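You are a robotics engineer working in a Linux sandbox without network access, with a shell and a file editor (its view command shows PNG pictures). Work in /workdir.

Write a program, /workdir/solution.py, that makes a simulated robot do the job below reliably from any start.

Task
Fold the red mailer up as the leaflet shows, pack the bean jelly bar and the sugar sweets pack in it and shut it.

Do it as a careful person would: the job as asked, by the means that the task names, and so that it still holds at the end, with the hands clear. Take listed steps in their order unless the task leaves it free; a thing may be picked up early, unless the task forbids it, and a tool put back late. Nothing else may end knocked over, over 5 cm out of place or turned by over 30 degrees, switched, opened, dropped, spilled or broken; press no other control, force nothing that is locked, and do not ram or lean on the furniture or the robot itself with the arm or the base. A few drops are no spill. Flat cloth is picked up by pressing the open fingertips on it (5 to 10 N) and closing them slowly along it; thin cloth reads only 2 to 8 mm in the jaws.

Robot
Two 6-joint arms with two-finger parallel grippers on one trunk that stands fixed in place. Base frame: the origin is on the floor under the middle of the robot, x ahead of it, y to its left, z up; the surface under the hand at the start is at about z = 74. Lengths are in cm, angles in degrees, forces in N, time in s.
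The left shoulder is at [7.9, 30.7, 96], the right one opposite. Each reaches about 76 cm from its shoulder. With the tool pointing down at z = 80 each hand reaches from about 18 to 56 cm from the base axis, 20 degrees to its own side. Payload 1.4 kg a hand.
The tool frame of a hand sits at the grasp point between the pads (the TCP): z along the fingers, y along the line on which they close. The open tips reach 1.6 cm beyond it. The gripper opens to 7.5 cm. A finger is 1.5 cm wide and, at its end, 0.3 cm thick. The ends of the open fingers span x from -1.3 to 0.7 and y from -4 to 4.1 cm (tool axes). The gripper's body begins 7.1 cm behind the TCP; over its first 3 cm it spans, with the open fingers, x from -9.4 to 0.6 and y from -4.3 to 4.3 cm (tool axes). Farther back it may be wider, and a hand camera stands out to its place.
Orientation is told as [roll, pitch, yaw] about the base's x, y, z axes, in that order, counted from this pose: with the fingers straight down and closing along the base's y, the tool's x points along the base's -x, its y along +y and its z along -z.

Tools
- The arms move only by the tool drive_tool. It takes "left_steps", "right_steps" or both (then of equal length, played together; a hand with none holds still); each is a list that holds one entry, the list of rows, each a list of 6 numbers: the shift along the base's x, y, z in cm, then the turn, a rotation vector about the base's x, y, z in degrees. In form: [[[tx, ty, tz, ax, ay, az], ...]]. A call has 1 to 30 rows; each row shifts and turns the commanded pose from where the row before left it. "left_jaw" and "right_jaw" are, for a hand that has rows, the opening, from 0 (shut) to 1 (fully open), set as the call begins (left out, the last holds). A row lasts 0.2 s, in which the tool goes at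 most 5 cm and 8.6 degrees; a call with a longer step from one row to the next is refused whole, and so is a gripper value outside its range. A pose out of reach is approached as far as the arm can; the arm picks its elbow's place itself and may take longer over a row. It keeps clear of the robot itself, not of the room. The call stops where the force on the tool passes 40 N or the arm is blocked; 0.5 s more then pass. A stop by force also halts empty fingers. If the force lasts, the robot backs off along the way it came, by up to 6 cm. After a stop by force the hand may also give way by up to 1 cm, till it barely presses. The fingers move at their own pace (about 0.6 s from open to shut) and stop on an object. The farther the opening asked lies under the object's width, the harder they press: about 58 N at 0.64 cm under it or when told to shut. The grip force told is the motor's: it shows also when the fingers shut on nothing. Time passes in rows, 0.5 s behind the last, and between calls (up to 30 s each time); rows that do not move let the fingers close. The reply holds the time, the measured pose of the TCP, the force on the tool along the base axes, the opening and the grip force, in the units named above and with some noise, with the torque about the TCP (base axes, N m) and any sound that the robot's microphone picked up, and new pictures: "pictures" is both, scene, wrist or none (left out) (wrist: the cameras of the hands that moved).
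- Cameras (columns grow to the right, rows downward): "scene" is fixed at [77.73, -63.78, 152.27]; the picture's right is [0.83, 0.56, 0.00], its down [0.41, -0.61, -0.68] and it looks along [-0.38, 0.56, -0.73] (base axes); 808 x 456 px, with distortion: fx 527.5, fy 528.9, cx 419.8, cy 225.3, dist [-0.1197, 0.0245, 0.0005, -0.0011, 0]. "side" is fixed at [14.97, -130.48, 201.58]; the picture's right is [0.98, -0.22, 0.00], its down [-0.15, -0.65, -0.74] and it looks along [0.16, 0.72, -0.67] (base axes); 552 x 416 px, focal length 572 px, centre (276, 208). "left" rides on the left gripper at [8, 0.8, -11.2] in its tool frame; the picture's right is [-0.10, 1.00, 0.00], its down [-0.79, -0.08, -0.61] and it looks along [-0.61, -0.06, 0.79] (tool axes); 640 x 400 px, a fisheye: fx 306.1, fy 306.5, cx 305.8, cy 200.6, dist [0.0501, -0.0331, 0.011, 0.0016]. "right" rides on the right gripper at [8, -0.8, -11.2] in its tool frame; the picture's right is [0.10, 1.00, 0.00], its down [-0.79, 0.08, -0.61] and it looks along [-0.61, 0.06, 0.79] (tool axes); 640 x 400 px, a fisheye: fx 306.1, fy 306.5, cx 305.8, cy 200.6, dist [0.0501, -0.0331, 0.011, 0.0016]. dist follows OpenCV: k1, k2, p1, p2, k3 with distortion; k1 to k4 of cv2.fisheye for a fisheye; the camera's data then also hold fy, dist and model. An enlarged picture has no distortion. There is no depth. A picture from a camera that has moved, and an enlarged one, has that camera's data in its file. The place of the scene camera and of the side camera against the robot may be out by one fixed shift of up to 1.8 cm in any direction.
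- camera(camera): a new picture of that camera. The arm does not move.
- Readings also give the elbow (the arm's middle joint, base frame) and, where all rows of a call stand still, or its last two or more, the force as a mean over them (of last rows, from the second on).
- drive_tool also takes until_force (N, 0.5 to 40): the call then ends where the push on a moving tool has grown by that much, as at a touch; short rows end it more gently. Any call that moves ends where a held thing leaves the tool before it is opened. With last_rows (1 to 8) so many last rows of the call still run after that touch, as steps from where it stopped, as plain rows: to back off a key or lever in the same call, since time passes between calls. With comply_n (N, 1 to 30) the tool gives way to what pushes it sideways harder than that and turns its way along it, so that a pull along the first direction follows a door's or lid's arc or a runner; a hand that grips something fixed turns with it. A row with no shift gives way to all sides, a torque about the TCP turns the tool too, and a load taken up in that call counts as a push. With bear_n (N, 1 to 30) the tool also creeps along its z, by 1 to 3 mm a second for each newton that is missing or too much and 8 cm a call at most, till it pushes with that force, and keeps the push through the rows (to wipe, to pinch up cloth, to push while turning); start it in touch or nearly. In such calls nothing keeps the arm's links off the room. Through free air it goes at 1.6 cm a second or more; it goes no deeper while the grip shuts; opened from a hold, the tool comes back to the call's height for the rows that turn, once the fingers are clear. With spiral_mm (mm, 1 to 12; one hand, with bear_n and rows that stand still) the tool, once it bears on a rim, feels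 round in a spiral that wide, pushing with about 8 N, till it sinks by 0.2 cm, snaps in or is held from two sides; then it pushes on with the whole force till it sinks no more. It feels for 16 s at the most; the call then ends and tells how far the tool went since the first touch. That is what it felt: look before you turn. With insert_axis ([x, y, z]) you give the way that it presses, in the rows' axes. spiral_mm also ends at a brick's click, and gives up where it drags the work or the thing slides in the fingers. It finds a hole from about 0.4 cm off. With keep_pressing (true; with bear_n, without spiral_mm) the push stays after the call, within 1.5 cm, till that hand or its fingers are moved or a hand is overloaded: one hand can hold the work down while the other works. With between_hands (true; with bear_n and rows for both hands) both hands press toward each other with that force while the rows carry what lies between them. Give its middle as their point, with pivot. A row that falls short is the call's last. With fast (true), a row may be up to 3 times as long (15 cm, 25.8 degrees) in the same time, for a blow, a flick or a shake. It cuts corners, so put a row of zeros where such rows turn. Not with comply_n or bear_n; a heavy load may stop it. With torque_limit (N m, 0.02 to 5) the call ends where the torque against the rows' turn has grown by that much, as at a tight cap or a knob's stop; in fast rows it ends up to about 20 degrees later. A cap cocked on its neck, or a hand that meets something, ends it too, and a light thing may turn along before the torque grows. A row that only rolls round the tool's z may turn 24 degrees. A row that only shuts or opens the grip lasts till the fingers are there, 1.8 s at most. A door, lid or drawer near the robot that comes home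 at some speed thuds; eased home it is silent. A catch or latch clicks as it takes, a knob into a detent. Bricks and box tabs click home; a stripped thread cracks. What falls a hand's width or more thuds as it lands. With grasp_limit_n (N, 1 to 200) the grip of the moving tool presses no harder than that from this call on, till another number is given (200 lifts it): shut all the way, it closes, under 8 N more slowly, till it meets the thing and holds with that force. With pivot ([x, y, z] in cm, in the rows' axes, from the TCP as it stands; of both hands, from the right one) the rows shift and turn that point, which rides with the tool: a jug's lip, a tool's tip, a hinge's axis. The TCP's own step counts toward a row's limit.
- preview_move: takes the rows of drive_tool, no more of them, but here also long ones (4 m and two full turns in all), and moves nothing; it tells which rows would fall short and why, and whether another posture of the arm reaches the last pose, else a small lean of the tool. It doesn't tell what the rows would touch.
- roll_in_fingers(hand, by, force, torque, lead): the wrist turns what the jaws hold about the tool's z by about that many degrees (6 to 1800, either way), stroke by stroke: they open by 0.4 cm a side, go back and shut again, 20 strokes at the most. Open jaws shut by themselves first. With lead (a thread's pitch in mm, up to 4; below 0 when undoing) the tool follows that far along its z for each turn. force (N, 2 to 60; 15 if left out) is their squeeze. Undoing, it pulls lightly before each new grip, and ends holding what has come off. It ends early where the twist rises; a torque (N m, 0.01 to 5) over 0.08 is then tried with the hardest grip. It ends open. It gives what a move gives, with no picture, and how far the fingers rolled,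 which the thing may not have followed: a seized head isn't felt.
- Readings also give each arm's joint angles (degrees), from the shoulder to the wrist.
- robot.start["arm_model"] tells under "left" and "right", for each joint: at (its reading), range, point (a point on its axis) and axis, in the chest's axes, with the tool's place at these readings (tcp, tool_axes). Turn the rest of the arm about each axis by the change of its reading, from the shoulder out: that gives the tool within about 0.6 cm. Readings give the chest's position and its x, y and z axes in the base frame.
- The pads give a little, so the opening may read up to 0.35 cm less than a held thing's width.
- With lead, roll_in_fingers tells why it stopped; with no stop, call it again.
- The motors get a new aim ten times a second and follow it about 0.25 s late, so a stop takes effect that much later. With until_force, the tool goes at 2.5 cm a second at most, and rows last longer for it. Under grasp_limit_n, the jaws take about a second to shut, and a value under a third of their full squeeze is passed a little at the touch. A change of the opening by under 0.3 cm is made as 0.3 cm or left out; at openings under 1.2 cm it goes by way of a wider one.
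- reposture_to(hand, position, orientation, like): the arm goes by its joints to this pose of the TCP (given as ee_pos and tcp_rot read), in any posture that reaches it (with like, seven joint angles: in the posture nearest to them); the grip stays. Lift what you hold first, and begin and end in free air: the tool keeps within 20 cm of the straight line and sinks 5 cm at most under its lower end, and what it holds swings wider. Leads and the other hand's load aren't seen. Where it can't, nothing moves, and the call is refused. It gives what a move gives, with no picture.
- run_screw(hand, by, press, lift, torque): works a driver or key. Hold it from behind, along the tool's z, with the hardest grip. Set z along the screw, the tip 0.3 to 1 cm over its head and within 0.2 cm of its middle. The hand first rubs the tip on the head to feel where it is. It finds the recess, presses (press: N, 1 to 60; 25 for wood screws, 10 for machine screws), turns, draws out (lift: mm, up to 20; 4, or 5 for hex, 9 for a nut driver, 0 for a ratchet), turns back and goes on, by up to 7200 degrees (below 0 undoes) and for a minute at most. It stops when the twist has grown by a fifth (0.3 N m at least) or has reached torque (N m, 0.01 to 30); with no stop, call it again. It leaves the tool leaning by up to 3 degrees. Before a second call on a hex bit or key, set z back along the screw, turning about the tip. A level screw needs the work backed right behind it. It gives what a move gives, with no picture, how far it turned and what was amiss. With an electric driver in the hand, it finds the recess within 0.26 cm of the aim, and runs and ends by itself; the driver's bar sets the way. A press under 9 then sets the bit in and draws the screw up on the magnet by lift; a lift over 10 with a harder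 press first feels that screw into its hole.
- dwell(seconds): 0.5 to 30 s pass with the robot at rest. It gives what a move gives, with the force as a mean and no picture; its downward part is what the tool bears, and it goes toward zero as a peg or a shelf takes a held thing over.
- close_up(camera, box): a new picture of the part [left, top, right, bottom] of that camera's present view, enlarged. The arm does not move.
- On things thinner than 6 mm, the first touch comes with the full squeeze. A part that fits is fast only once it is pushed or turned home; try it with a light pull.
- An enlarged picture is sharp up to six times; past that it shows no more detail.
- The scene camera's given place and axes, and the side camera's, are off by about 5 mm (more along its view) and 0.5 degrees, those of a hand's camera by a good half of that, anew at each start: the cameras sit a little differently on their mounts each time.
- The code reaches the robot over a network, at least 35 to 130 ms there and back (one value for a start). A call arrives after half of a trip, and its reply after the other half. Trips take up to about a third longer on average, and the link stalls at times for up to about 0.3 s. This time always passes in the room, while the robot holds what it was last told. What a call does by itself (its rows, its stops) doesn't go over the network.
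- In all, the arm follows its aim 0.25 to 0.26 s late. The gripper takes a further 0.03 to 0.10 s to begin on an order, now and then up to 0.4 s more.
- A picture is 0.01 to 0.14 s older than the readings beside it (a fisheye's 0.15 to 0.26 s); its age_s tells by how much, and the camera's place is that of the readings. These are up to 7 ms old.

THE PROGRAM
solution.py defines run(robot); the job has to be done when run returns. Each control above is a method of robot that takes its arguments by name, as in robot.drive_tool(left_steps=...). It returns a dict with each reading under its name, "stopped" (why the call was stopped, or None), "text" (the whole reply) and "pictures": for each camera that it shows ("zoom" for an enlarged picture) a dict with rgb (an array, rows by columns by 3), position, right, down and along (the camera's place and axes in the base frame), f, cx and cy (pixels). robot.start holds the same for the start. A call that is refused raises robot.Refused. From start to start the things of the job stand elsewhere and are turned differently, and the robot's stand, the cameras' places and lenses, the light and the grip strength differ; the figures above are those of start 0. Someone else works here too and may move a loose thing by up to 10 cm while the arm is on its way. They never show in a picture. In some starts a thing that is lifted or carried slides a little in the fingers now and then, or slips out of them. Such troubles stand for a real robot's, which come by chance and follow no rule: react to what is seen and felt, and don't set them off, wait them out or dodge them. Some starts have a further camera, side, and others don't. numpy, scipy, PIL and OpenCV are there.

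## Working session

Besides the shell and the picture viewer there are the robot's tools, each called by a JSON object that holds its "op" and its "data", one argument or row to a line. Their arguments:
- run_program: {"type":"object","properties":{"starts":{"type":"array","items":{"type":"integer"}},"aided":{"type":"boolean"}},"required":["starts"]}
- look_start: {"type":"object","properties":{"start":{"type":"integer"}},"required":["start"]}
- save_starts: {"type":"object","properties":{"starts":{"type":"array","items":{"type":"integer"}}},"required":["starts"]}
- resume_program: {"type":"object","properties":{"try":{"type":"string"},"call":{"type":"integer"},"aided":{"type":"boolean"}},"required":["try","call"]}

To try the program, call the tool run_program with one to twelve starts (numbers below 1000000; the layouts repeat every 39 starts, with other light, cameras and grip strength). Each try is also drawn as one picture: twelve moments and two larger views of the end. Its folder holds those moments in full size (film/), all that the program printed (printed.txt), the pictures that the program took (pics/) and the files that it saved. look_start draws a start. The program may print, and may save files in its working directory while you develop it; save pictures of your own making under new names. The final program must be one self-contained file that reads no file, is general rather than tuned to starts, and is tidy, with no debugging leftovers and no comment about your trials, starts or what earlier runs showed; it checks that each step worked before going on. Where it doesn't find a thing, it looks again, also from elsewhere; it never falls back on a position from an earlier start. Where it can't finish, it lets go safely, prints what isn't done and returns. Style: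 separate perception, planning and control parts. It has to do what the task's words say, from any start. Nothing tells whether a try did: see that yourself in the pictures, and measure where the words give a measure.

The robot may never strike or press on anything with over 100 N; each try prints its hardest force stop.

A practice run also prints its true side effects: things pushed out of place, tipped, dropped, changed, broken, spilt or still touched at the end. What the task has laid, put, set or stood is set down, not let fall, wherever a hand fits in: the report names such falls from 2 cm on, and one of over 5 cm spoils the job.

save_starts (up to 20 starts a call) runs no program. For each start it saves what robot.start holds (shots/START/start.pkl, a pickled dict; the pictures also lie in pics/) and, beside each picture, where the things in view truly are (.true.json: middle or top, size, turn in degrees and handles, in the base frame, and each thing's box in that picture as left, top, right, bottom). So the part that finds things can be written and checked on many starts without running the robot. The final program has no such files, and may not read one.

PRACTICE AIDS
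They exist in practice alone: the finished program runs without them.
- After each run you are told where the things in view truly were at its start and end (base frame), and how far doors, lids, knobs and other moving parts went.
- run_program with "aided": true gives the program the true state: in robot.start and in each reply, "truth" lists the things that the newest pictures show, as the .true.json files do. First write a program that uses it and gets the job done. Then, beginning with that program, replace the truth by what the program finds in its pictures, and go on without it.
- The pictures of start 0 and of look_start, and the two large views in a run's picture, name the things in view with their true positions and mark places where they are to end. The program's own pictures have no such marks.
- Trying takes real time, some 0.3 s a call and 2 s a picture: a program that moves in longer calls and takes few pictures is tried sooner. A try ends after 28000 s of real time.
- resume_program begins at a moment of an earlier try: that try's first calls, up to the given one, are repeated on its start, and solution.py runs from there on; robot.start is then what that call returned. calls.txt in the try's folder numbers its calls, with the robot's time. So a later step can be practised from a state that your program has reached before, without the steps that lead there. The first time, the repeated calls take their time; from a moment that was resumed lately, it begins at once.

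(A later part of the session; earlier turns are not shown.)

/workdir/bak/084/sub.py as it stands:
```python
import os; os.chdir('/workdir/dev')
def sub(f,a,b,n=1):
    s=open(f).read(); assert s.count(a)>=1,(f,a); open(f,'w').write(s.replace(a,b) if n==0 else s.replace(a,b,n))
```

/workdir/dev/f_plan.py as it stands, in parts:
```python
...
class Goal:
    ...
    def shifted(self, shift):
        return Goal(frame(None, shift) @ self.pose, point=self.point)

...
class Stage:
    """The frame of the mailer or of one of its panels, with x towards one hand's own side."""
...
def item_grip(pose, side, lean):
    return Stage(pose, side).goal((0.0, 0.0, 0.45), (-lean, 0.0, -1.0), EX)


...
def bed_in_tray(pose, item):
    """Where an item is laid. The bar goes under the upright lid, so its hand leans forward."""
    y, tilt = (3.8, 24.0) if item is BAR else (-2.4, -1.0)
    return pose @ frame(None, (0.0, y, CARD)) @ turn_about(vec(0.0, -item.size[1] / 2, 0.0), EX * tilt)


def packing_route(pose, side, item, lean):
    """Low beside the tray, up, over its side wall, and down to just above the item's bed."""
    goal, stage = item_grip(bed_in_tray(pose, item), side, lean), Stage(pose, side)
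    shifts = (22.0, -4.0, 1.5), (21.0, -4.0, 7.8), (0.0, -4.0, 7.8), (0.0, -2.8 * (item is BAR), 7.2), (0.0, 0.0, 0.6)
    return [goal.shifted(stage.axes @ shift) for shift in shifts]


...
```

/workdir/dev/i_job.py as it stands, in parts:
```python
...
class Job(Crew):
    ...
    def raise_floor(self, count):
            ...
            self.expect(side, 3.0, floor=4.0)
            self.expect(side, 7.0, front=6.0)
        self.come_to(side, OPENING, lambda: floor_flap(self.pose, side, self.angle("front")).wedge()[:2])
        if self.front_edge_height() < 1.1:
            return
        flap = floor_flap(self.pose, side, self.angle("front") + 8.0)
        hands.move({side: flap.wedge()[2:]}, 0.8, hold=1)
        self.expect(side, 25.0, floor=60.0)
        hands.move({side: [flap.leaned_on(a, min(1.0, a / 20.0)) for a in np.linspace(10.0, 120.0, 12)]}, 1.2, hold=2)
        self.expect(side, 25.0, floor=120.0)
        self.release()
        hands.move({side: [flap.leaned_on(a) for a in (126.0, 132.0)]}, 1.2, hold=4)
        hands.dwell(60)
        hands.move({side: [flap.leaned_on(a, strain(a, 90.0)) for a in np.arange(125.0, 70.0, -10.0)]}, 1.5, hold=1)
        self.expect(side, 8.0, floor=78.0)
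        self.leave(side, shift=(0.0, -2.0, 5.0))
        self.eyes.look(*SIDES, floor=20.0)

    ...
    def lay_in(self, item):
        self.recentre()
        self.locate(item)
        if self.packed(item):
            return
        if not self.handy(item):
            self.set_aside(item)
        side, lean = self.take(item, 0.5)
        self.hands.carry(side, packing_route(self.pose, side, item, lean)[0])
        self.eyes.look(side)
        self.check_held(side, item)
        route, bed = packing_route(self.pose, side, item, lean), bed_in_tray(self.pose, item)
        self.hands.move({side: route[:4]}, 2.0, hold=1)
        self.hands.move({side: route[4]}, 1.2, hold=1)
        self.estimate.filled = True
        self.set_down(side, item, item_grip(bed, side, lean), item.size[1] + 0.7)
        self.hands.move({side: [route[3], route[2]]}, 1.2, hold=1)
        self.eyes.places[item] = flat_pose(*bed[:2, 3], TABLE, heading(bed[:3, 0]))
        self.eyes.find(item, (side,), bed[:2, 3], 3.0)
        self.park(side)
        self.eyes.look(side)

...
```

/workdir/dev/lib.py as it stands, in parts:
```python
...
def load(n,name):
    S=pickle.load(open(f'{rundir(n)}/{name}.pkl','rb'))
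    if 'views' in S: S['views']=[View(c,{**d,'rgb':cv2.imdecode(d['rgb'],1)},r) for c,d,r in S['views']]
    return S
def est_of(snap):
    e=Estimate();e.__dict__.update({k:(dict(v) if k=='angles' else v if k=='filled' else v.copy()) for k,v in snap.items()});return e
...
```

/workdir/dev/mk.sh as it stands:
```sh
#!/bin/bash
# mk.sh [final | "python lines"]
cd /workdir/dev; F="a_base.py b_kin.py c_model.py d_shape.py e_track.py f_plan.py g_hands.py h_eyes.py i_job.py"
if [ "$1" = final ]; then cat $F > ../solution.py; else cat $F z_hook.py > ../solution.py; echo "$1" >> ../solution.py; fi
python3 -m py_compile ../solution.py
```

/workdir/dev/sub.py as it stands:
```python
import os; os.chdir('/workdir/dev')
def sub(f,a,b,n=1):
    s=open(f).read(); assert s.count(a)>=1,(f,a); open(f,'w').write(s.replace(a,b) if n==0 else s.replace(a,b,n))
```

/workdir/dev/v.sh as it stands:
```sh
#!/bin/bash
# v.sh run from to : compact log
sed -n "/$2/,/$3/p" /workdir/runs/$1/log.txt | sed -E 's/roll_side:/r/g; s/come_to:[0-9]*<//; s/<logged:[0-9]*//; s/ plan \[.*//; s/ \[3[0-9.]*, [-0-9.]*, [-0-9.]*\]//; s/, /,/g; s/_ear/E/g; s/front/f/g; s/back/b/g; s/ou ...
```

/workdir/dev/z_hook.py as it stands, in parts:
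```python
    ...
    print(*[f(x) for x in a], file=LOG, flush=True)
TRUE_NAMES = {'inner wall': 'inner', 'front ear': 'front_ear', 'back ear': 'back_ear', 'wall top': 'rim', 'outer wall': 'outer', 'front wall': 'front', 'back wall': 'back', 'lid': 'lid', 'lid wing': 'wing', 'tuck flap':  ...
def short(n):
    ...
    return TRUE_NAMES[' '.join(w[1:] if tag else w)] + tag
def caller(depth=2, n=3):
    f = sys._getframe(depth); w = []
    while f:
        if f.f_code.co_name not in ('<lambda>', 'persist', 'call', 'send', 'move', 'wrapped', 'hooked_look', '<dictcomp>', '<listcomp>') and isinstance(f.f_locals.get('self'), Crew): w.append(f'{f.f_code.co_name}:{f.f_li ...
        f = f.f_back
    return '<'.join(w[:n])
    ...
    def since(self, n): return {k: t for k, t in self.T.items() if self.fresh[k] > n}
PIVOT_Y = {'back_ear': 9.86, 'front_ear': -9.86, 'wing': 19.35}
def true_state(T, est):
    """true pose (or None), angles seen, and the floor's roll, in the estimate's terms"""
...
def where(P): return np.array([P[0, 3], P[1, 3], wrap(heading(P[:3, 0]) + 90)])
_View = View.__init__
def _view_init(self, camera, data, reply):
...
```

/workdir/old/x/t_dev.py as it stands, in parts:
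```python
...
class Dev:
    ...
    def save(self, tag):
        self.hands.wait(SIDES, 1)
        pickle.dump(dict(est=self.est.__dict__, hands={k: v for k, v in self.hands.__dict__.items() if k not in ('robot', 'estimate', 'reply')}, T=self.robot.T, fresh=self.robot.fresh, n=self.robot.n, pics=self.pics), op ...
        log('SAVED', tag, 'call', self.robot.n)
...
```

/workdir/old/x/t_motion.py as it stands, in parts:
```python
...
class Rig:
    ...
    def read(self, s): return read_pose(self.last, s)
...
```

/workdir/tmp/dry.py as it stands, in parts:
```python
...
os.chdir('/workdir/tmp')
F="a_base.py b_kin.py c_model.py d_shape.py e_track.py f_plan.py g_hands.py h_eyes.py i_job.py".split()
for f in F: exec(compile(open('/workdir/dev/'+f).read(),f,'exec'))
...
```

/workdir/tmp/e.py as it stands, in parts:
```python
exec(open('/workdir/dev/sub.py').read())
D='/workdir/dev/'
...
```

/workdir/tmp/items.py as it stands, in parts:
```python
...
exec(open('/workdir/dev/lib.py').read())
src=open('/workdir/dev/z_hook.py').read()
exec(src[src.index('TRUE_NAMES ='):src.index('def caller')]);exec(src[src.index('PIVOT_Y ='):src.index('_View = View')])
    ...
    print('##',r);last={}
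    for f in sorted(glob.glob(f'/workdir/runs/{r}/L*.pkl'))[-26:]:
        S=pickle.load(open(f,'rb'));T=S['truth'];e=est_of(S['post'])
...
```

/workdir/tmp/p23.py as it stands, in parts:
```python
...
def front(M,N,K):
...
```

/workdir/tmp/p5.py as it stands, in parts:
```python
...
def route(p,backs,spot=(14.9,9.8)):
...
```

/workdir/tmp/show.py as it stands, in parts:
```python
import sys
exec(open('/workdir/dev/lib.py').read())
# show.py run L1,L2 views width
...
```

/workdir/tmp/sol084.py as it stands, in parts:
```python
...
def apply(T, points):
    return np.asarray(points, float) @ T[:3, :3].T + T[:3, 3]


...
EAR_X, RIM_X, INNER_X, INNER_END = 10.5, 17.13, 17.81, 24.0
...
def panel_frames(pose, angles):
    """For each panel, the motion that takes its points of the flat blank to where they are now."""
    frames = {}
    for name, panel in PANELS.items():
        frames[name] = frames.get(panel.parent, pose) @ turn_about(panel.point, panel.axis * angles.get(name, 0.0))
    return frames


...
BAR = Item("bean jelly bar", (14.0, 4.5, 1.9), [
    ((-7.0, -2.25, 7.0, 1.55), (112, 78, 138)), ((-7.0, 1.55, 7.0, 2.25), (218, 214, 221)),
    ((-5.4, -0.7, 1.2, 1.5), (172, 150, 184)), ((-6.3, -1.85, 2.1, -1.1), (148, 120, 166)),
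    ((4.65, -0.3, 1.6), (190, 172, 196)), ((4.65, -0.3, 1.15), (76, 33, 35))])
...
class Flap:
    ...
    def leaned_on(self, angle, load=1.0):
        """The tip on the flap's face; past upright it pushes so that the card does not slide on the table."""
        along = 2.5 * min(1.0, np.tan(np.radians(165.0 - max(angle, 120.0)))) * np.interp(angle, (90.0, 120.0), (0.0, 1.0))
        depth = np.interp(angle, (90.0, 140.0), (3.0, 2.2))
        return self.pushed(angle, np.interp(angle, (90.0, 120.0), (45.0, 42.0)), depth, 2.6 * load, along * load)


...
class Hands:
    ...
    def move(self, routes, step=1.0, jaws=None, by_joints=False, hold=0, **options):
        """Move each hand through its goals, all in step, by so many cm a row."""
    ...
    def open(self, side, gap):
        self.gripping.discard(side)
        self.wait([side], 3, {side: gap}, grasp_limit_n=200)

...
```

```bash
cd /workdir/dev; python3 - <<'E'
exec(open('/workdir/dev/sub.py').read())
sub('f_plan.py', "y, tilt = (3.8, 24.0) if item is BAR else (-2.4, -1.0)", "y, tilt = (3.8, 24.0) if item is BAR else (-1.3, -1.0)")
sub('f_plan.py', '''    """Low beside the tray, up, over its side wall, and down to just above the item's bed."""
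    goal, stage = item_grip(bed_in_tray(pose, item), side, lean), Stage(pose, side)
    shifts = (22.0, -4.0, 1.5), (21.0, -4.0, 7.8), (0.0, -4.0, 7.8), (0.0, -2.8 * (item is BAR), 7.2), (0.0, 0.0, 0.6)
    return [goal.shifted(stage.axes @ shift) for shift in shifts]''', '''    """Low beside the tray, up, over its side wall, down, and back, which leaves room for the tuck flap in front."""
    goal, stage = item_grip(bed_in_tray(pose, item), side, lean), Stage(pose, side)
    over, high, low = (-4.0, -2.8, 0.0) if item is BAR else (-5.0, -1.1, -1.1)
    return [goal.shifted(stage.axes @ shift) for shift in (
        (22.0, over, 1.5), (21.0, over, 7.8), (0.0, over, 7.8), (0.0, high, 7.2), (0.0, low, 0.6), (0.0, 0.0, 0.6))]''')
sub('i_job.py', "self.hands.move({side: route[4]}, 1.2, hold=1)", "self.hands.move({side: route[4:]}, 1.2, hold=1)")
E
cd ..; dev/v.sh 084_start1 'bend the back' 'ENDX' 220 | head -40; sed -n 118,160p runs/084_start1/where.txt | cut -c1-170
```

```text
== [47] bend the b crease #0
== [47] turn the blank #0
[52] drag:1849  
[61] drag:1862  
== [61] turn the blank #1
[66] drag:1849  
[75] drag:1862  
== [75] turn the blank #2
[80] drag:1849  
[87] drag:1862  
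== [87] turn the blank #3
[92] drag:1849  
[101] drag:1862  
[114] tune_arms:1749<line_up:1868  
[125] press:1707  
[133] raise_floor:1883  
[141] raise_floor:1891 floor=3 
== [144] bend the b crease #1
[148] raise_floor:1883  
[156] raise_floor:1891 f=12 
[176] raise_floor:1905 floor=7 f=16(T37) BAD
== [176] bend the b crease #2
[180] press:1707 f=21(T37) BAD
[188] raise_floor:1891 f=24(T37) fER=3(T-0) 
[208] raise_floor:1905 f=26(T37) 
== [208] bend the b crease #3
[212] press:1707 f=36 
[219] raise_floor:1891  
[239] raise_floor:1905 off [0.7,-0.0,0.4] fER=-1 
== [239] bend the b crease #4
[243] press:1707 f=39 
[251] raise_floor:1891  
[271] raise_floor:1905  
END 271 calls 666.4 s; real 705 cpu 33
118 171.4 camera right tune_arms:1749<line_up:1868<raise_floor:1878
119 173.8 drive_tool  tune_arms:1748<line_up:1868<raise_floor:1878 r8 p[29.8, -5.2, 85.3] F[-2, -2, 0] g0.0 M[0.0, 0.0, 0.0]
120 173.8 camera right tune_arms:1749<line_up:1868<raise_floor:1878
121 178.0 drive_tool  travel:1643<park:1651<tune_arms:1750 r17 p[30.1, -31.9, 97.0] F[2, 0, -1] g0.0 M[-0.0, -0.0, -0.0]
122 180.8 drive_tool  travel:1643<come_to:1656<press:1707 l11 p[40.2, 10.4, 79.4] F[0, 1, 2] g0.0 M[0.0, -0.0, 0.0]
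123 180.8 close_up scene come_to:1657<press:1707<raise_floor:1879
124 180.8 close_up side come_to:1657<press:1707<raise_floor:1879
125 180.8 camera left come_to:1657<press:1707<raise_floor:1879
126 183.3 drive_tool  come_to:1660<press:1707<raise_floor:1879 l6 p[41.0, 6.8, 76.0] F[-1, 1, 2] g0.0 M[0.0, 0.1, -0.0]
127 184.3 drive_tool  come_to:1661<press:1707<raise_floor:1879 l2 p[41.2, 6.7, 76.0] F[1, -1, 1] g0.0 M[0.0, 0.0, -0.0]
128 185.3 drive_tool  come_to:1661<press:1707<raise_floor:1879 l2 p[41.4, 6.8, 76.1] F[-2, 0, 1] g0.0 M[0.0, -0.0, 0.1]
129 189.1 drive_tool  press:1709<raise_floor:1879<logged:2431 l16 p[41.0, 7.0, 75.2] F[-2, 0, 25] g0.0 M[-0.1, -0.1, 0.1]
130 192.9 drive_tool  travel:1643<come_to:1656<raise_floor:1883 r16 p[33.6, -16.4, 84.9] F[0, -1, 0] g7.5 M[0.0, 0.0, 0.0]
131 192.9 close_up scene come_to:1657<raise_floor:1883<logged:2431
132 192.9 close_up side come_to:1657<raise_floor:1883<logged:2431
133 192.9 camera right come_to:1657<raise_floor:1883<logged:2431
134 196.1 drive_tool  come_to:1660<raise_floor:1883<logged:2431 r9 p[33.6, -16.2, 76.7] F[0, 1, 1] g7.5 M[0.0, 0.0, 0.0]
135 200.8 drive_tool  raise_floor:1886<logged:2431<_hpersist:2432 r21 p[34.5, -15.2, 76.0] F[-5, -6, 4] g7.5 M[-0.3, 0.2, 0.0]
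136 205.5 drive_tool  raise_floor:1887<logged:2431<_hpersist:2432 r20 p[39.5, -10.2, 88.0] F[1, -1, -2] g7.5 M[-0.1, 0.0, 0.0]
137 208.8 drive_tool  raise_floor:1888<logged:2431<_hpersist:2432 r14 p[33.3, -16.5, 81.7] F[1, 1, -1] g7.5 M[0.0, 0.0, -0.0]
138 211.3 drive_tool  travel:1643<come_to:1656<raise_floor:1891 r9 p[32.2, -18.3, 81.1] F[1, 1, 1] g7.5 M[-0.1, 0.0, 0.0]
139 211.3 close_up scene come_to:1657<raise_floor:1891<logged:2431
140 211.3 close_up side come_to:1657<raise_floor:1891<logged:2431
141 211.3 camera right come_to:1657<raise_floor:1891<logged:2431
142 213.7 drive_tool  come_to:1660<raise_floor:1891<logged:2431 r5 p[32.2, -18.6, 77.8] F[0, 0, 2] g7.5 M[-0.0, 0.0, -0.1]
143 214.7 drive_tool  come_to:1661<raise_floor:1891<logged:2431 r2 p[32.3, -18.6, 77.8] F[1, 0, 0] g7.5 M[-0.0, 0.1, -0.0]
144 215.6 drive_tool  come_to:1661<raise_floor:1891<logged:2431 r2 p[32.2, -18.7, 77.7] F[1, 0, -2] g7.5 M[-0.0, -0.0, -0.0]
145 217.8 drive_tool  travel:1643<come_to:1656<raise_floor:1883 r8 p[33.8, -16.5, 85.0] F[0, -1, -2] g7.5 M[0.0, -0.0, 0.1]
146 217.8 close_up scene come_to:1657<raise_floor:1883<logged:2431
147 217.8 close_up side come_to:1657<raise_floor:1883<logged:2431
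148 217.8 camera right come_to:1657<raise_floor:1883<logged:2431
149 220.9 drive_tool  come_to:1660<raise_floor:1883<logged:2431 r9 p[33.7, -16.4, 76.8] F[0, 0, 1] g7.5 M[0.0, 0.0, -0.0]
150 225.9 drive_tool  raise_floor:1886<logged:2431<_hpersist:2432 r22 p[34.8, -15.1, 76.0] F[-4, -6, 4] g7.5 M[-0.3, 0.2, -0.0]
151 230.2 drive_tool  raise_floor:1887<logged:2431<_hpersist:2432 r18 p[37.3, -12.0, 86.7] F[-5, -4, -3] g7.5 M[-0.1, -0.0, -0.0]
152 233.5 drive_tool  raise_floor:1888<logged:2431<_hpersist:2432 r14 p[33.7, -16.6, 81.6] F[3, 1, 0] g7.5 M[0.0, 0.0, -0.0]
153 236.0 drive_tool  travel:1643<come_to:1656<raise_floor:1891 r9 p[32.6, -18.5, 81.2] F[1, 0, 1] g7.5 M[-0.0, 0.0, 0.0]
154 236.0 close_up scene come_to:1657<raise_floor:1891<logged:2431
155 236.0 close_up side come_to:1657<raise_floor:1891<logged:2431
156 236.0 camera right come_to:1657<raise_floor:1891<logged:2431
157 238.3 drive_tool  come_to:1660<raise_floor:1891<logged:2431 r5 p[32.6, -18.6, 77.8] F[0, 0, 1] g7.5 M[-0.0, 0.1, -0.0]
158 239.2 drive_tool  come_to:1661<raise_floor:1891<logged:2431 r2 p[32.6, -18.5, 77.8] F[0, 0, 1] g7.5 M[-0.1, -0.0, 0.0]
159 240.2 drive_tool  come_to:1661<raise_floor:1891<logged:2431 r2 p[32.8, -18.5, 77.9] F[0, 0, 0] g7.5 M[-0.0, 0.0, -0.0]
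160 242.4 drive_tool  raise_floor:1895<logged:2431<_hpersist:2432 r8 p[35.6, -14.3, 77.7] F[-2, -2, 1] g7.5 M[0.0, 0.0, 0.0]
```

```bash
cd /workdir/dev; sed -n 161,172p ../runs/084_start1/where.txt | cut -c1-170; cp i_job.py /tmp/i_job.keep; python3 - <<'E'
exec(open('/workdir/dev/sub.py').read())
sub('i_job.py', """        hands.move({side: [flap.leaned_on(a, min(1.0, a / 20.0)) for a in np.linspace(10.0, 120.0, 12)]}, 1.2, hold=2)
""", """        for a in np.linspace(10.0, 120.0, 12)[:7]:
            hands.move({side: flap.leaned_on(a, min(1.0, a / 20.0))}, 1.2, hold=2)
        raise Enough
""")
E
./mk.sh "OPT['override']=False; OPT['resume']=('/workdir/runs/084_start1/S0144.pkl','bend the back'); OPT['peek']=('raise_floor',); OPT['cams']=('scene','side','right')"; cp /tmp/i_job.keep i_job.py
```

```text
161 249.2 drive_tool  raise_floor:1897<logged:2431<_hpersist:2432 r30 p[46.8, 1.1, 94.1] F[-2, -1, -2] g7.5 M[0.1, -0.1, 0.1]
162 251.6 drive_tool  raise_floor:1897<logged:2431<_hpersist:2432 r9 p[49.5, 5.6, 89.7] F[-4, -3, 0] g7.5 M[0.0, 0.0, 0.1]
163 254.4 drive_tool  leave:1668<release:1680<raise_floor:1899 l11 p[41.5, 6.7, 75.8] F[-2, 1, 1] g0.0 M[0.0, -0.0, -0.0]
164 256.0 drive_tool  leave:1674<release:1680<raise_floor:1899 l5 p[40.0, 13.8, 78.6] F[6, 0, -3] g0.0 M[0.0, -0.0, 0.1]
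165 258.6 drive_tool  travel:1643<park:1651<leave:1675 l10 p[29.7, 32.3, 96.9] F[1, 0, -2] g0.0 M[-0.0, -0.0, 0.0]
166 260.8 drive_tool  raise_floor:1900<logged:2431<_hpersist:2432 r8 p[51.2, 8.0, 88.0] F[-4, -4, 0] g7.5 M[0.0, 0.0, 0.0]
167 291.3 dwell  raise_floor:1901<logged:2431<_hpersist:2432
168 321.9 dwell  raise_floor:1901<logged:2431<_hpersist:2432
169 325.1 drive_tool  raise_floor:1902<logged:2431<_hpersist:2432 r13 p[42.9, -4.5, 93.2] F[2, 1, 0] g7.5 M[-0.0, 0.0, -0.1]
170 325.9 drive_tool  leave:1668<raise_floor:1904<logged:2431 r1 p[42.9, -4.5, 93.2] F[3, 1, -1] g7.5 M[0.0, 0.1, -0.0]
171 327.3 drive_tool  leave:1674<raise_floor:1904<logged:2431 r4 p[41.6, -6.2, 98.8] F[-1, 1, -3] g7.5 M[0.0, -0.1, -0.1]
172 331.3 drive_tool  travel:1643<park:1651<leave:1675 r17 p[29.8, -31.8, 97.0] F[2, 0, 1] g7.5 M[0.0, 0.0, -0.0]
```

{"op": "resume_program", "data": {
  "try": "084_start1",
  "call": 144,
  "aided": true
}}

```text
start 1: the program ran to its end; ended at 256 s after 55 calls; force stops 0; side effects: gift back is still touched; picture: runs/087_start1/film.png
truly, at the start (base frame, cm): red mailer middle [38.4, 13.3, 74.1], turned -139.0 degrees; bean jelly bar middle [28.5, 40.2, 74.9], turned 104.0 degrees; red mailer inside top [38.6, 13.0, 74.3], turned -139.0 degrees; sugar sweets pack middle [40.8, -32.3, 74.9], turned -41.0 degrees; red mailer front wall middle [31.9, 20.6, 74.1], turned to 0.0 degrees (shut 90.0, open 0.0); red mailer left front ear middle [42.2, 29.4, 74.1], turned to -0.0 degrees (shut 90.0, open 0.0); red mailer right inner wall middle [22.6, -0.5, 74.1], turned to 0.0 degrees (shut 90.0, open 0.0); red mailer right wall top middle [25.2, 1.8, 74.1], turned to 0.0 degrees (shut 90.0, open 0.0); red mailer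 right back ear middle [34.6, -2.9, 74.1], turned to 0.0 degrees (shut 90.0, open 0.0); red mailer right outer wall middle [27.8, 4.1, 74.1], turned to 0.0 degrees (shut 90.0, open 0.0); red mailer right front ear middle [21.8, 11.7, 74.1], turned to -0.0 degrees (shut 90.0, open 0.0); red mailer left outer wall middle [48.9, 22.5, 74.1], turned to 0.0 degrees (shut 90.0, open 0.0); red mailer right lid wing middle [42.2, -9.4, 74.1], turned to 0.0 degrees (shut 90.0, open 0.0); red mailer left wall top middle [51.6, 24.8, 74.1], turned to 0.0 degrees (shut 90.0, open 0.0); red mailer left inner wall middle [54.1, 27.0, 74.1], turned to 0.0 degrees (shut 90.0, open 0.0); red mailer back wall middle [44.8, 5.9, 74.1], turned to -0.0 degrees (shut 90.0, open 0.0)
truly, at the end (base frame, cm): red mailer middle [38.2, -6.4, 74.7], turned -35.0 degrees; bean jelly bar middle [28.5, 40.2, 74.9], turned 104.0 degrees; red mailer inside top [38.4, -6.0, 74.8], turned -35.0 degrees; sugar sweets pack middle [44.1, -38.8, 74.9], turned 0.0 degrees; red mailer back wall middle [43.8, 1.7, 74.2], turned to 4.7 degrees (shut 90.0, open 0.0); red mailer lid middle [49.3, 9.6, 74.2], turned to 0.7 degrees (shut 90.0, open 0.0); red mailer left back ear middle [32.7, 9.3, 74.2], turned to 0.1 degrees (shut 90.0, open 0.0); red mailer left lid wing middle [39.5, 16.6, 74.2], turned to 0.4 degrees (shut 90.0, open 0.0); red mailer left outer wall middle [26.7, 1.7, 74.7], turned to 0.6 degrees (shut 90.0, open 0.0); red mailer tuck flap middle [54.6, 17.2, 74.3], turned to 0.0 degrees (shut 90.0, open 0.0); red mailer left wall top middle [23.9, 3.7, 74.8], turned to -0.8 degrees (shut 90.0, open 0.0); red mailer right lid wing middle [59.3, 2.8, 74.2], turned to 0.1 degrees (shut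 90.0, open 0.0); red mailer right back ear middle [54.8, -6.2, 74.2], turned to 0.1 degrees (shut 90.0, open 0.0); red mailer left inner wall middle [21.0, 5.6, 74.7], turned to -0.7 degrees (shut 90.0, open 0.0); red mailer front wall middle [33.0, -13.7, 77.3], turned to 36.1 degrees (shut 90.0, open 0.0); red mailer right outer wall middle [49.7, -14.4, 74.7], turned to 0.3 degrees (shut 90.0, open 0.0)
truly, parts that move: red mailer front wall turns from 90 (shut) to 0 (open) degrees: 0 at the start, 0 to 59.7 on the way, 36.1 at the end; red mailer left front ear turns from 90 (shut) to 0 (open) degrees: -0 at the start, -0 to -0 on the way, -0 at the end; red mailer right inner wall turns from 90 (shut) to 0 (open) degrees: 0 at the start, 0 to 0.1 on the way, 0.1 at the end; red mailer right wall top turns from 90 (shut) to 0 (open) degrees: 0 at the start, -0.1 to 0 on the way, -0.1 at the end; red mailer right back ear turns from 90 (shut) to 0 (open) degrees: 0 at the start, 0 to 0.1 on the way, 0.1 at the end; red mailer right outer wall turns from 90 (shut) to 0 (open) degrees: 0 at the start, 0 to 0.3 on the way, 0.3 at the end; red mailer right front ear turns from 90 (shut) to 0 (open) degrees: -0 at the start, -0.1 to -0 on the way, -0.1 at the end; red mailer left outer wall turns from 90 (shut) to 0 (open) degrees: 0 at the start, -6.1 to 0.6 on the way, 0.6 at the end
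```

```bash
cd /workdir; cat runs/087_start1/log.txt | cut -c1-260; ls runs/087_start1/pics | tail -30
```

```text
== [144] bend the back crease #0
[148] 218s come_to:1658<raise_floor:1884 [38.2, -6.3, 54.6] off [0.2, 0.1, 0.2]  m0.94/0.04 0s 
[153] raise_floor:1887 g7.5 at[2.6, -12.6, -0.0] [38.0, -6.4, 54.4] [-0.0, 0.04] floor=2 miss [-0.0, -0.3, 0.0] F [0.7, -8.9, 5.9] plan [0.0, 7.8, -5.0]
[157] raise_floor:1888 g7.5 at[2.7, -8.7, 10.3] [38.1, -6.4, 54.9] [0.03, 0.15] front=26 floor=26 miss [-0.1, -1.1, 0.4] F [-0.2, -6.0, -3.3] plan [0.0, 6.8, -1.4]
[161] raise_floor:1889 g7.5 at[2.5, -14.5, 5.5] [38.1, -6.4, 54.8] [-0.01, 0.03] front=10 floor=5 miss [0.1, -0.2, -0.1] F [-0.1, 1.4, -1.1] plan [0.0, 0.0, 0.0]
[165] 237s come_to:1658<raise_floor:1892 [38.2, -6.4, 55.0] off [0.2, -0.0, 0.2] front=9 m0.88/0.03 0s 
[171] raise_floor:1896 g7.5 at[2.4, -9.9, 0.4] [38.1, -6.4, 54.8] [-0.0, 0.04]  miss [0.2, 0.2, 0.2] F [-0.8, -2.4, 1.5] plan [0.0, 0.0, 0.0]
[175] raise_floor:1899 g7.5 at[2.7, -9.3, 3.0] [38.0, -6.4, 54.7] [0.02, 0.06] floor=13 miss [-0.1, -0.2, -0.2] F [0.9, -1.1, -2.1] plan [0.0, 0.2, 1.3]
[179] raise_floor:1899 g7.5 at[2.8, -8.1, 6.3] [38.1, -6.4, 54.8] [-0.0, 0.11] front=12 floor=22 miss [-0.2, -0.6, -0.6] F [-0.9, -1.0, -3.3] plan [0.0, 0.9, 2.4]
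[183] raise_floor:1899 g7.5 at[2.7, -7.5, 8.2] [38.1, -6.4, 54.8] [0.0, 0.32] front=17 outerL=-2 back=-2 lid=2 floor=26 miss [-0.1, -0.1, 0.0] F [1.3, -1.7, -5.1] plan [0.0, 1.3, 2.3]
[187] raise_floor:1899 g7.5 at[2.6, -7.2, 9.1] [38.1, -6.3, 54.8] [-0.01, 0.58] front=22 back=-5 lid=5 miss [-0.0, 1.2, 1.5] F [1.4, -2.8, -8.1] plan [0.0, 1.7, 2.0]
[191] raise_floor:1899 g7.5 at[2.5, -6.7, 10.0] [38.1, -6.3, 54.4] [-0.01, 0.99] front=27 outerL=-6 back=-9 lid=9 miss [0.1, 2.8, 2.6] F [0.3, -6.4, -9.2] plan [0.0, 2.0, 1.7]
[195] raise_floor:1899 g7.5 at[2.5, -5.0, 10.9] [38.1, -6.3, 54.4] [-0.01, 0.99] front=60 miss [0.1, 3.5, 3.3] F [-1.1, -9.9, -4.3] plan [0.0, 2.3, 1.3]
[199] raise_floor:1899 g7.5 at[3.0, 2.0, 16.1] [38.2, -6.4, 55.1] [0.0, 0.06] front=36 outerL=1 back=0 lid=1 floor=5 miss [-0.4, -1.0, -0.7] F [-1.8, -2.1, 0.5] plan [0.0, 2.4, 0.9]
END 199 calls 255.4 s; real 67 cpu 3
212_zoom.json
212_zoom.png
213_zoom.json
213_zoom.png
214_right.json
214_right.png
216_zoom.json
216_zoom.png
217_zoom.json
217_zoom.png
218_right.json
218_right.png
220_zoom.json
220_zoom.png
221_zoom.json
221_zoom.png
222_right.json
222_right.png
224_zoom.json
224_zoom.png
225_zoom.json
225_zoom.png
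226_right.json
226_right.png
228_zoom.json
228_zoom.png
229_zoom.json
229_zoom.png
230_right.json
230_right.png
```

```bash
cd /workdir; grep -n "BEAM" dev/*.py; python3 - <<'E'
from PIL import Image
import glob
fs=sorted(glob.glob('/workdir/runs/087_start1/pics/*.png'))
print(fs[-12:])
a=Image.open(fs[-9]).convert('RGB');b=Image.open(fs[-8]).convert('RGB')
W=a.width+b.width;im=Image.new('RGB',(W,max(a.height,b.height)));im.paste(a,(0,0));im.paste(b,(a.width,0));im.save('/workdir/tmp/a.png');print(im.size)
E
cat dev/b_kin.py | sed -n 1,81p; sed -n 1,99p dev/d_shape.py
```

```text
dev/d_shape.py:17:BEAM = vec(-8.0, -43.5, 80.0), vec(15.0, 43.5, 86.0)
dev/d_shape.py:47:    return min(box_gap(near, *BEAM) - 1.0, ball_gap(near, MAST))
dev/d_shape.py:97:    a, b = (BEAM[0] - margin - eye) / steps, (BEAM[1] + margin - eye) / steps
dev/f_plan.py:230:    return shift < 2.5 and turn < 6.0 and corner[0] > BEAM[1][0] + 0.8
['/workdir/runs/087_start1/pics/216_zoom.png', '/workdir/runs/087_start1/pics/217_zoom.png', '/workdir/runs/087_start1/pics/218_right.png', '/workdir/runs/087_start1/pics/220_zoom.png', '/workdir/runs/087_start1/pics/221_zoom.png', '/workdir/runs/087_start1/pics/222_right.png', '/workdir/runs/087_start1/pics/224_zoom.png', '/workdir/runs/087_start1/pics/225_zoom.png', '/workdir/runs/087_start1/pics/226_right.png', '/workdir/runs/087_start1/pics/228_zoom.png', '/workdir/runs/087_start1/pics/229_zoom.png', '/workdir/runs/087_start1/pics/230_right.png']
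(1360, 455)


# ----------------------------------------------------------------------------
# The arms: kinematics and shape
# ----------------------------------------------------------------------------
MIRROR = {"left": 1.0, "right": -1.0}
ARM_ROOT = {"left": vec(6.0, 30.0, 96.0), "right": vec(6.0, -30.0, 96.0)}
SHOULDER_OUT, UPPER_ARM, FOREARM, FOREARM_BEND = 2.0, 26.4, 25.22, 13.76
WRIST_LINK, HAND_LENGTH, HAND_CRANK = 7.4, 16.63, 4.4
JOINT_RANGE = np.array([[-148, 173], [-88, 118], [2, 175], [-88, 88], [2, 178], [-118, 118]], float)


def read_joints(reply, side):
    return np.delete(np.array(reply[side + "_joint angles"], float), 2)


def forward(side, q):
    """Tool pose and the points shoulder, elbow, end of forearm and wrist for six joint angles."""
    s = MIRROR[side]
    out = vec(cosd(q[0]), -s * sind(q[0]), 0.0)
    across = np.cross(EZ, out)

    def leaning(angle):
        return sind(angle) * out + cosd(angle) * EZ

    shoulder = ARM_ROOT[side] + SHOULDER_OUT * out
    elbow = shoulder + UPPER_ARM * leaning(q[1])
    knuckle = elbow + FOREARM * leaning(q[1] + q[2] - FOREARM_BEND)
    pitch = q[1] + q[2] + q[3]
    wrist = knuckle + WRIST_LINK * leaning(pitch)
    z = cosd(q[4] - 90) * leaning(pitch) + s * sind(q[4] - 90) * across
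    x = rotvec(-s * q[5] * z) @ leaning(pitch + 90)
    tool = frame(np.column_stack([x, np.cross(z, x), z]), wrist + HAND_LENGTH * z + HAND_CRANK * x)
    return tool, np.array([shoulder, elbow, knuckle, wrist])


def backward(side, tool):
    """Joint angles for a tool pose, and how many degrees they stay inside their ranges (below 0: out of reach)."""
    s = MIRROR[side]
    x, z = tool[:3, 0], tool[:3, 2]
    w = tool[:3, 3] - HAND_LENGTH * z - HAND_CRANK * x - ARM_ROOT[side]
    azimuth = np.arctan2(w[1], w[0])
    out = vec(np.cos(azimuth), np.sin(azimuth), 0.0)
    across = vec(-out[1], out[0], 0.0)
    pitch = np.arctan2(z @ out, z[2]) % (2 * np.pi)
    swing = np.degrees(np.arcsin(np.clip(s * (z @ across), -1, 1)))
    r = np.hypot(w[0], w[1]) - SHOULDER_OUT - WRIST_LINK * np.sin(pitch)
    h = w[2] - WRIST_LINK * np.cos(pitch)
    span = np.hypot(r, h)
    c = (span ** 2 - UPPER_ARM ** 2 - FOREARM ** 2) / (2 * UPPER_ARM * FOREARM)
    bend = np.arccos(np.clip(c, -1, 1))
    lean = np.arctan2(r, h) - np.arctan2(FOREARM * np.sin(bend), UPPER_ARM + FOREARM * np.cos(bend))
    back = np.cos(pitch) * out - np.sin(pitch) * EZ
    roll = np.degrees(np.arctan2(-s * (x @ np.cross(z, back)), x @ back))
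    q2, q3 = np.degrees(lean), np.degrees(bend) + FOREARM_BEND
    q = vec(-s * np.degrees(azimuth), q2, q3, np.degrees(pitch) - q2 - q3, 90 + swing, roll)
    slack = min(np.min(q - JOINT_RANGE[:, 0]), np.min(JOINT_RANGE[:, 1] - q),
                5.0 * (UPPER_ARM + FOREARM - 0.3 - span))
    return q, float(slack)


def jacobian(side, q):
    """Shift (cm) and turn (radians) of the tool for each radian of each joint."""
    tool = forward(side, q)[0]
    columns = []
    for step in np.eye(6) * 0.01:
        moved = forward(side, q + step)[0]
        spin = moved[:3, :3] @ tool[:3, :3].T
        columns.append(np.r_[moved[:3, 3] - tool[:3, 3], spin[2, 1], spin[0, 2], spin[1, 0]])
    return np.array(columns).T / np.radians(0.01)


JOINT_STIFFNESS = vec(80.0, 80.0, 80.0, 10.0, 10.0, 10.0)
TIP = vec(0.0, 0.0, 1.6)


def joint_lead(side, q, force, point=TIP, moment=(0.0, 0.0, 0.0)):
    """Degrees by which the aim of the soft joints must lead for a point of the tool to give a force and a moment."""
    arm = forward(side, q)[0][:3, :3] @ point
    torque = jacobian(side, q).T @ np.r_[force, np.cross(arm, force) + moment] / 100.0
    return np.degrees(torque / JOINT_STIFFNESS)


# ----------------------------------------------------------------------------
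# Shapes for keeping clear: the arms as balls (x, y, z, radius), the card as flat panels
# ----------------------------------------------------------------------------
FINGER_BALLS = np.array([
    [0.0, 0.15, 1.1, 0.55], [-0.1, 0.25, 0.0, 0.65], [-1.3, 0.25, -0.2, 0.6], [-0.1, 0.45, -1.5, 0.7],
    [-1.4, 0.45, -1.6, 0.7], [-2.7, 0.45, -1.7, 0.7], [-0.3, 0.7, -3.2, 0.9], [-2.2, 0.7, -3.3, 0.9],
    [-4.0, 0.7, -3.4, 0.9], [-0.6, 1.1, -5.2, 1.2], [-3.0, 1.1, -5.2, 1.2], [-5.5, 1.1, -5.2, 1.2],
    [-8.2, 1.1, -6.2, 1.2]])
BODY_BALLS = np.array(
    [[x, y, -8.0, 1.5] for x in (-0.8, -3.2, -5.6, -8.0) for y in (-2.9, 0.0, 2.9)]
    + [[-4.4, 0.0, z, 3.1] for z in (-11.0, -14.0, -17.0, -19.0)]
    + [[x, 0.0, -12.0, 1.4] for x in (0.0, 2.0, 4.0, 6.0)] + [[8.6, 0.0, -12.0, 2.4]])
FINGERS = slice(0, 2 * len(FINGER_BALLS))
HAND = slice(0, 2 * len(FINGER_BALLS) + len(BODY_BALLS))
BEAM = vec(-8.0, -43.5, 80.0), vec(15.0, 43.5, 86.0)
MAST = np.array([[0.0, 0.0, z, 3.5] for z in range(87, 135, 3)])


def robot_balls(side, tool, gap):
    """The balls of a hand and its arm: fingers, gripper, wrist, forearm, upper arm."""
    fingers = np.vstack([(FINGER_BALLS + [0, gap / 2, 0, 0]) * [1, s, 1, 1] for s in (1, -1)])
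    hand = np.vstack([fingers, BODY_BALLS])
    hand[:, :3] = apply(tool, hand[:, :3])
    shoulder, elbow, knuckle, wrist = forward(side, backward(side, tool)[0])[1]
    motor = unit(np.cross(np.cross(EZ, wrist - ARM_ROOT[side]), knuckle - wrist))
    arm = [[*(wrist + motor * d), 3.4] for d in (3.0, 6.0)] + [[*(knuckle + motor * 4.0), 4.0]]
    for a, b, count, radius in ((wrist, knuckle, 2, 3.6), (knuckle, elbow, 7, 4.2), (elbow, shoulder, 6, 4.8)):
        arm += [[*(a + (b - a) * k / count), radius] for k in range(count)]
    return np.vstack([hand, arm])


def ball_gap(a, b):
    d = np.linalg.norm(a[:, None, :3] - b[None, :, :3], axis=2)
    return float(np.min(d - a[:, None, 3] - b[None, :, 3]))


def box_gap(balls, low, high):
    outside = np.maximum(np.maximum(low - balls[:, :3], balls[:, :3] - high), 0.0)
    return float(np.min(np.linalg.norm(outside, axis=1) - balls[:, 3]))


def trunk_gap(balls):
    """Room between a hand with its wrist and the robot's own beam and mast."""
    near = balls[:HAND.stop + 6]
    return min(box_gap(near, *BEAM) - 1.0, ball_gap(near, MAST))


def panel_borders(outline):
    """Half planes (nx, ny, offset) that bound a panel."""
    hull = cv2.convexHull(outline.astype(np.float32)).reshape(-1, 2).astype(float)
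    along = np.roll(hull, -1, 0) - hull
    normals = np.column_stack([along[:, 1], -along[:, 0]]) / np.linalg.norm(along, axis=1)[:, None]
    normals *= np.sign(np.sum(normals * (hull - hull.mean(0)), axis=1))[:, None]
    return np.column_stack([normals, np.sum(normals * hull, axis=1)])


BORDERS = {name: panel_borders(panel.outline) for name, panel in PANELS.items()}


def beyond_panel(name, flat):
    """How far points of the blank's plane lie outside a panel (below 0: inside)."""
    border = BORDERS[name]
    return np.max(flat[..., :2] @ border[:, :2].T - border[:, 2], axis=-1)


def card_gap(balls, frames, names):
    least = np.inf
    for name in names:
        local = apply(inverse(frames[name]), balls[:, :3])
        d = np.hypot(np.maximum(beyond_panel(name, local), 0.0), local[:, 2] - CARD / 2)
        least = min(least, float(np.min(d - balls[:, 3])) - CARD / 2)
    return least


def cast_on_card(eye, rays, frames):
    """For each ray the number of the first panel that it meets (-1: none) and the distance."""
    first, reach = np.full(len(rays), -1), np.full(len(rays), np.inf)
    for k, name in enumerate(PANELS):
        back = inverse(frames[name])
        origin, local = apply(back, eye), rays @ back[:3, :3].T
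        t = (CARD / 2 - origin[2]) / np.where(np.abs(local[:, 2]) < 1e-6, 1e-6, local[:, 2])
        hit = (t > 0) & (t < reach) & (beyond_panel(name, origin + local * t[:, None]) < 0)
        first[hit], reach[hit] = k, t[hit]
    return first, reach


def hidden_by_robot(eye, rays, reach, balls, margin):
    """Which rays pass through an arm, the mast or the beam before they have gone their reach."""
    balls = np.vstack([balls, MAST])
    towards = balls[:, :3] - eye
    t = rays @ towards.T
    miss = np.sum(towards ** 2, axis=1) - t ** 2
    hidden = np.any((miss < (balls[:, 3] + margin) ** 2) & (t > 0) & (t < reach[:, None] + balls[:, 3]), axis=1)
    steps = np.where(np.abs(rays) < 1e-9, 1e-9, rays)
    a, b = (BEAM[0] - margin - eye) / steps, (BEAM[1] + margin - eye) / steps
    enter, leave = np.minimum(a, b).max(1), np.maximum(a, b).min(1)
    return hidden | ((enter < leave) & (enter > 0) & (enter < reach))
```

View /workdir/tmp/a.png

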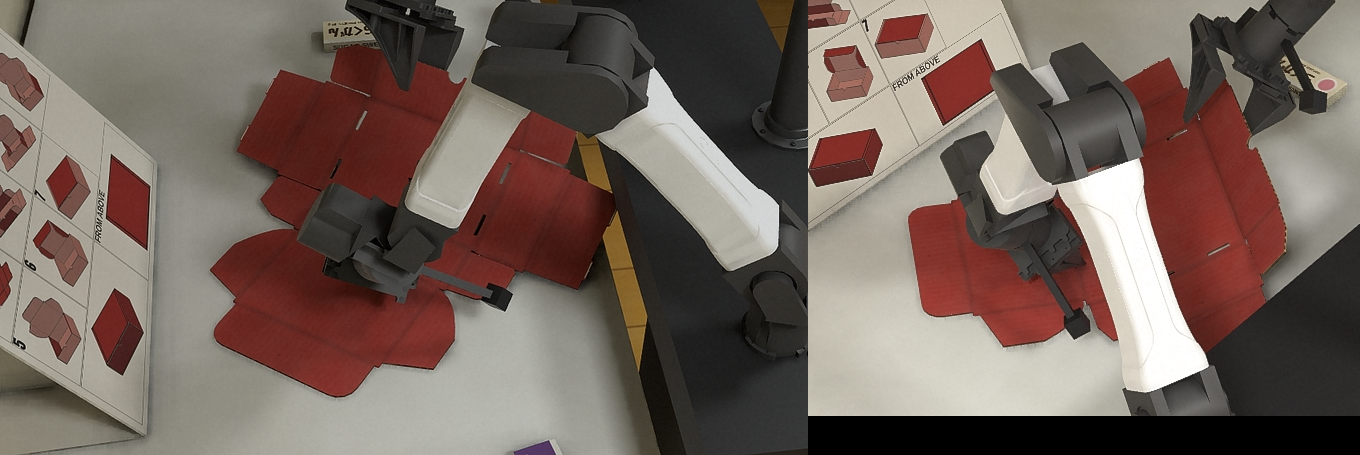

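```bash
cd /workdir; cat > tmp/corner.py <<'E'
import pickle,glob,sys,numpy as np
exec(open('/workdir/dev/lib.py').read())
src=open('/workdir/dev/z_hook.py').read()
exec(src[src.index('TRUE_NAMES ='):src.index('def caller')]);exec(src[src.index('PIVOT_Y ='):src.index('_View = View')])
for r in sorted(glob.glob('/workdir/runs/08[0-4]_*')):
    for f in sorted(glob.glob(f'{r}/L*.pkl'))[:45]:
        S=pickle.load(open(f,'rb'))
        if 'raise_floor' not in S['at'] or 'come_to' not in S['at'] or 'press' in S['at']: continue
        e=est_of(S['post']);P,A,roll=true_state(S['truth'],e)
        if P is None: continue
        c=lambda P:apply(panel_frames(P,{'floor':28.})['innerL'],(-INNER_END,-6.05,0))
        last=(r[-12:],np.round(where(P),1),np.round(c(P),1),round(c(e.pose)[0],1))
    try: print(*last); del last
    except NameError: pass
E
python3 tmp/corner.py; python3 - <<'E'
import pickle
s=pickle.load(open('/workdir/shots/1/start.pkl','rb'));print({k:v for k,v in s.items() if 'chest' in k})
s=pickle.load(open('/workdir/shots/2/start.pkl','rb'));print({k:v for k,v in s.items() if 'chest' in k})
E
```

```text
s/080_start0 [38.5 -6.9 55.8] [16.1  2.8 80. ] 16.5
/080_start13 [39.3 -6.3 52.7] [17.4  4.6 80. ] 17.2
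/080_start20 [39.1 -7.3 53.8] [17.   3.1 80. ] 17.5
/080_start27 [39.9 -6.7 57.7] [17.2  2.2 80. ] 17.7
/080_start35 [39.3 -7.4 53.5] [17.3  3.1 80. ] 17.2
s/080_start9 [39.6 -6.7 57.2] [16.9  2.4 80. ] 16.2
s/081_start0 [38.5 -7.  55.5] [16.1  2.8 80. ] 16.4
/081_start13 [38.  -6.6 48.7] [16.9  5.8 80. ] 16.8
/081_start27 [39.7 -6.7 57.6] [17.   2.2 80. ] 17.4
s/083_start0 [38.8 -7.1 57.2] [16.1  2.  80. ] 16.5
/083_start27 [39.7 -6.6 57.9] [16.9  2.3 80. ] 17.3
s/083_start9 [39.7 -6.5 56.1] [17.2  3.  80. ] 16.4
s/084_start1 [38.3 -6.4 55.5] [15.9  3.3 80. ] 16.2
/084_start10 [39.6 -6.6 57.4] [16.9  2.5 80. ] 16.8
/084_start11 [38.9 -7.  58.8] [15.9  1.5 80. ] 16.2
/084_start12 [40.  -6.5 57.2] [17.3  2.6 80. ] 16.4
/084_start13 [38.3 -6.4 54.8] [16.   3.7 80. ] 16.1
s/084_start2 [39.2 -6.5 55.6] [16.8  3.2 80. ] 17.1
s/084_start3 [39.8 -6.5 59.1] [16.8  1.8 80. ] 16.4
s/084_start4 [39.3 -6.6 59.3] [16.3  1.6 80. ] 16.2
s/084_start5 [38.5 -7.6 55.8] [16.1  2.1 80. ] 16.2
s/084_start6 [39.8 -6.6 55.8] [17.4  3.1 80. ] 16.8
s/084_start7 [38.9 -6.7 48.7] [17.8  5.7 80. ] 17.5
s/084_start8 [38.6 -6.6 57.3] [15.9  2.4 80. ] 15.9
{'chest position': [-0.0, 0.01, 96.0], 'chest axes': [[1.0, -0.0004, 0.0], [0.0004, 1.0, 0.0], [0.0, 0.0, 1.0]]}
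{'chest position': [-0.01, 0.01, 95.99], 'chest axes': [[1.0, -0.0004, 0.0], [0.0004, 1.0, 0.0], [0.0, 0.0, 1.0]]}
```

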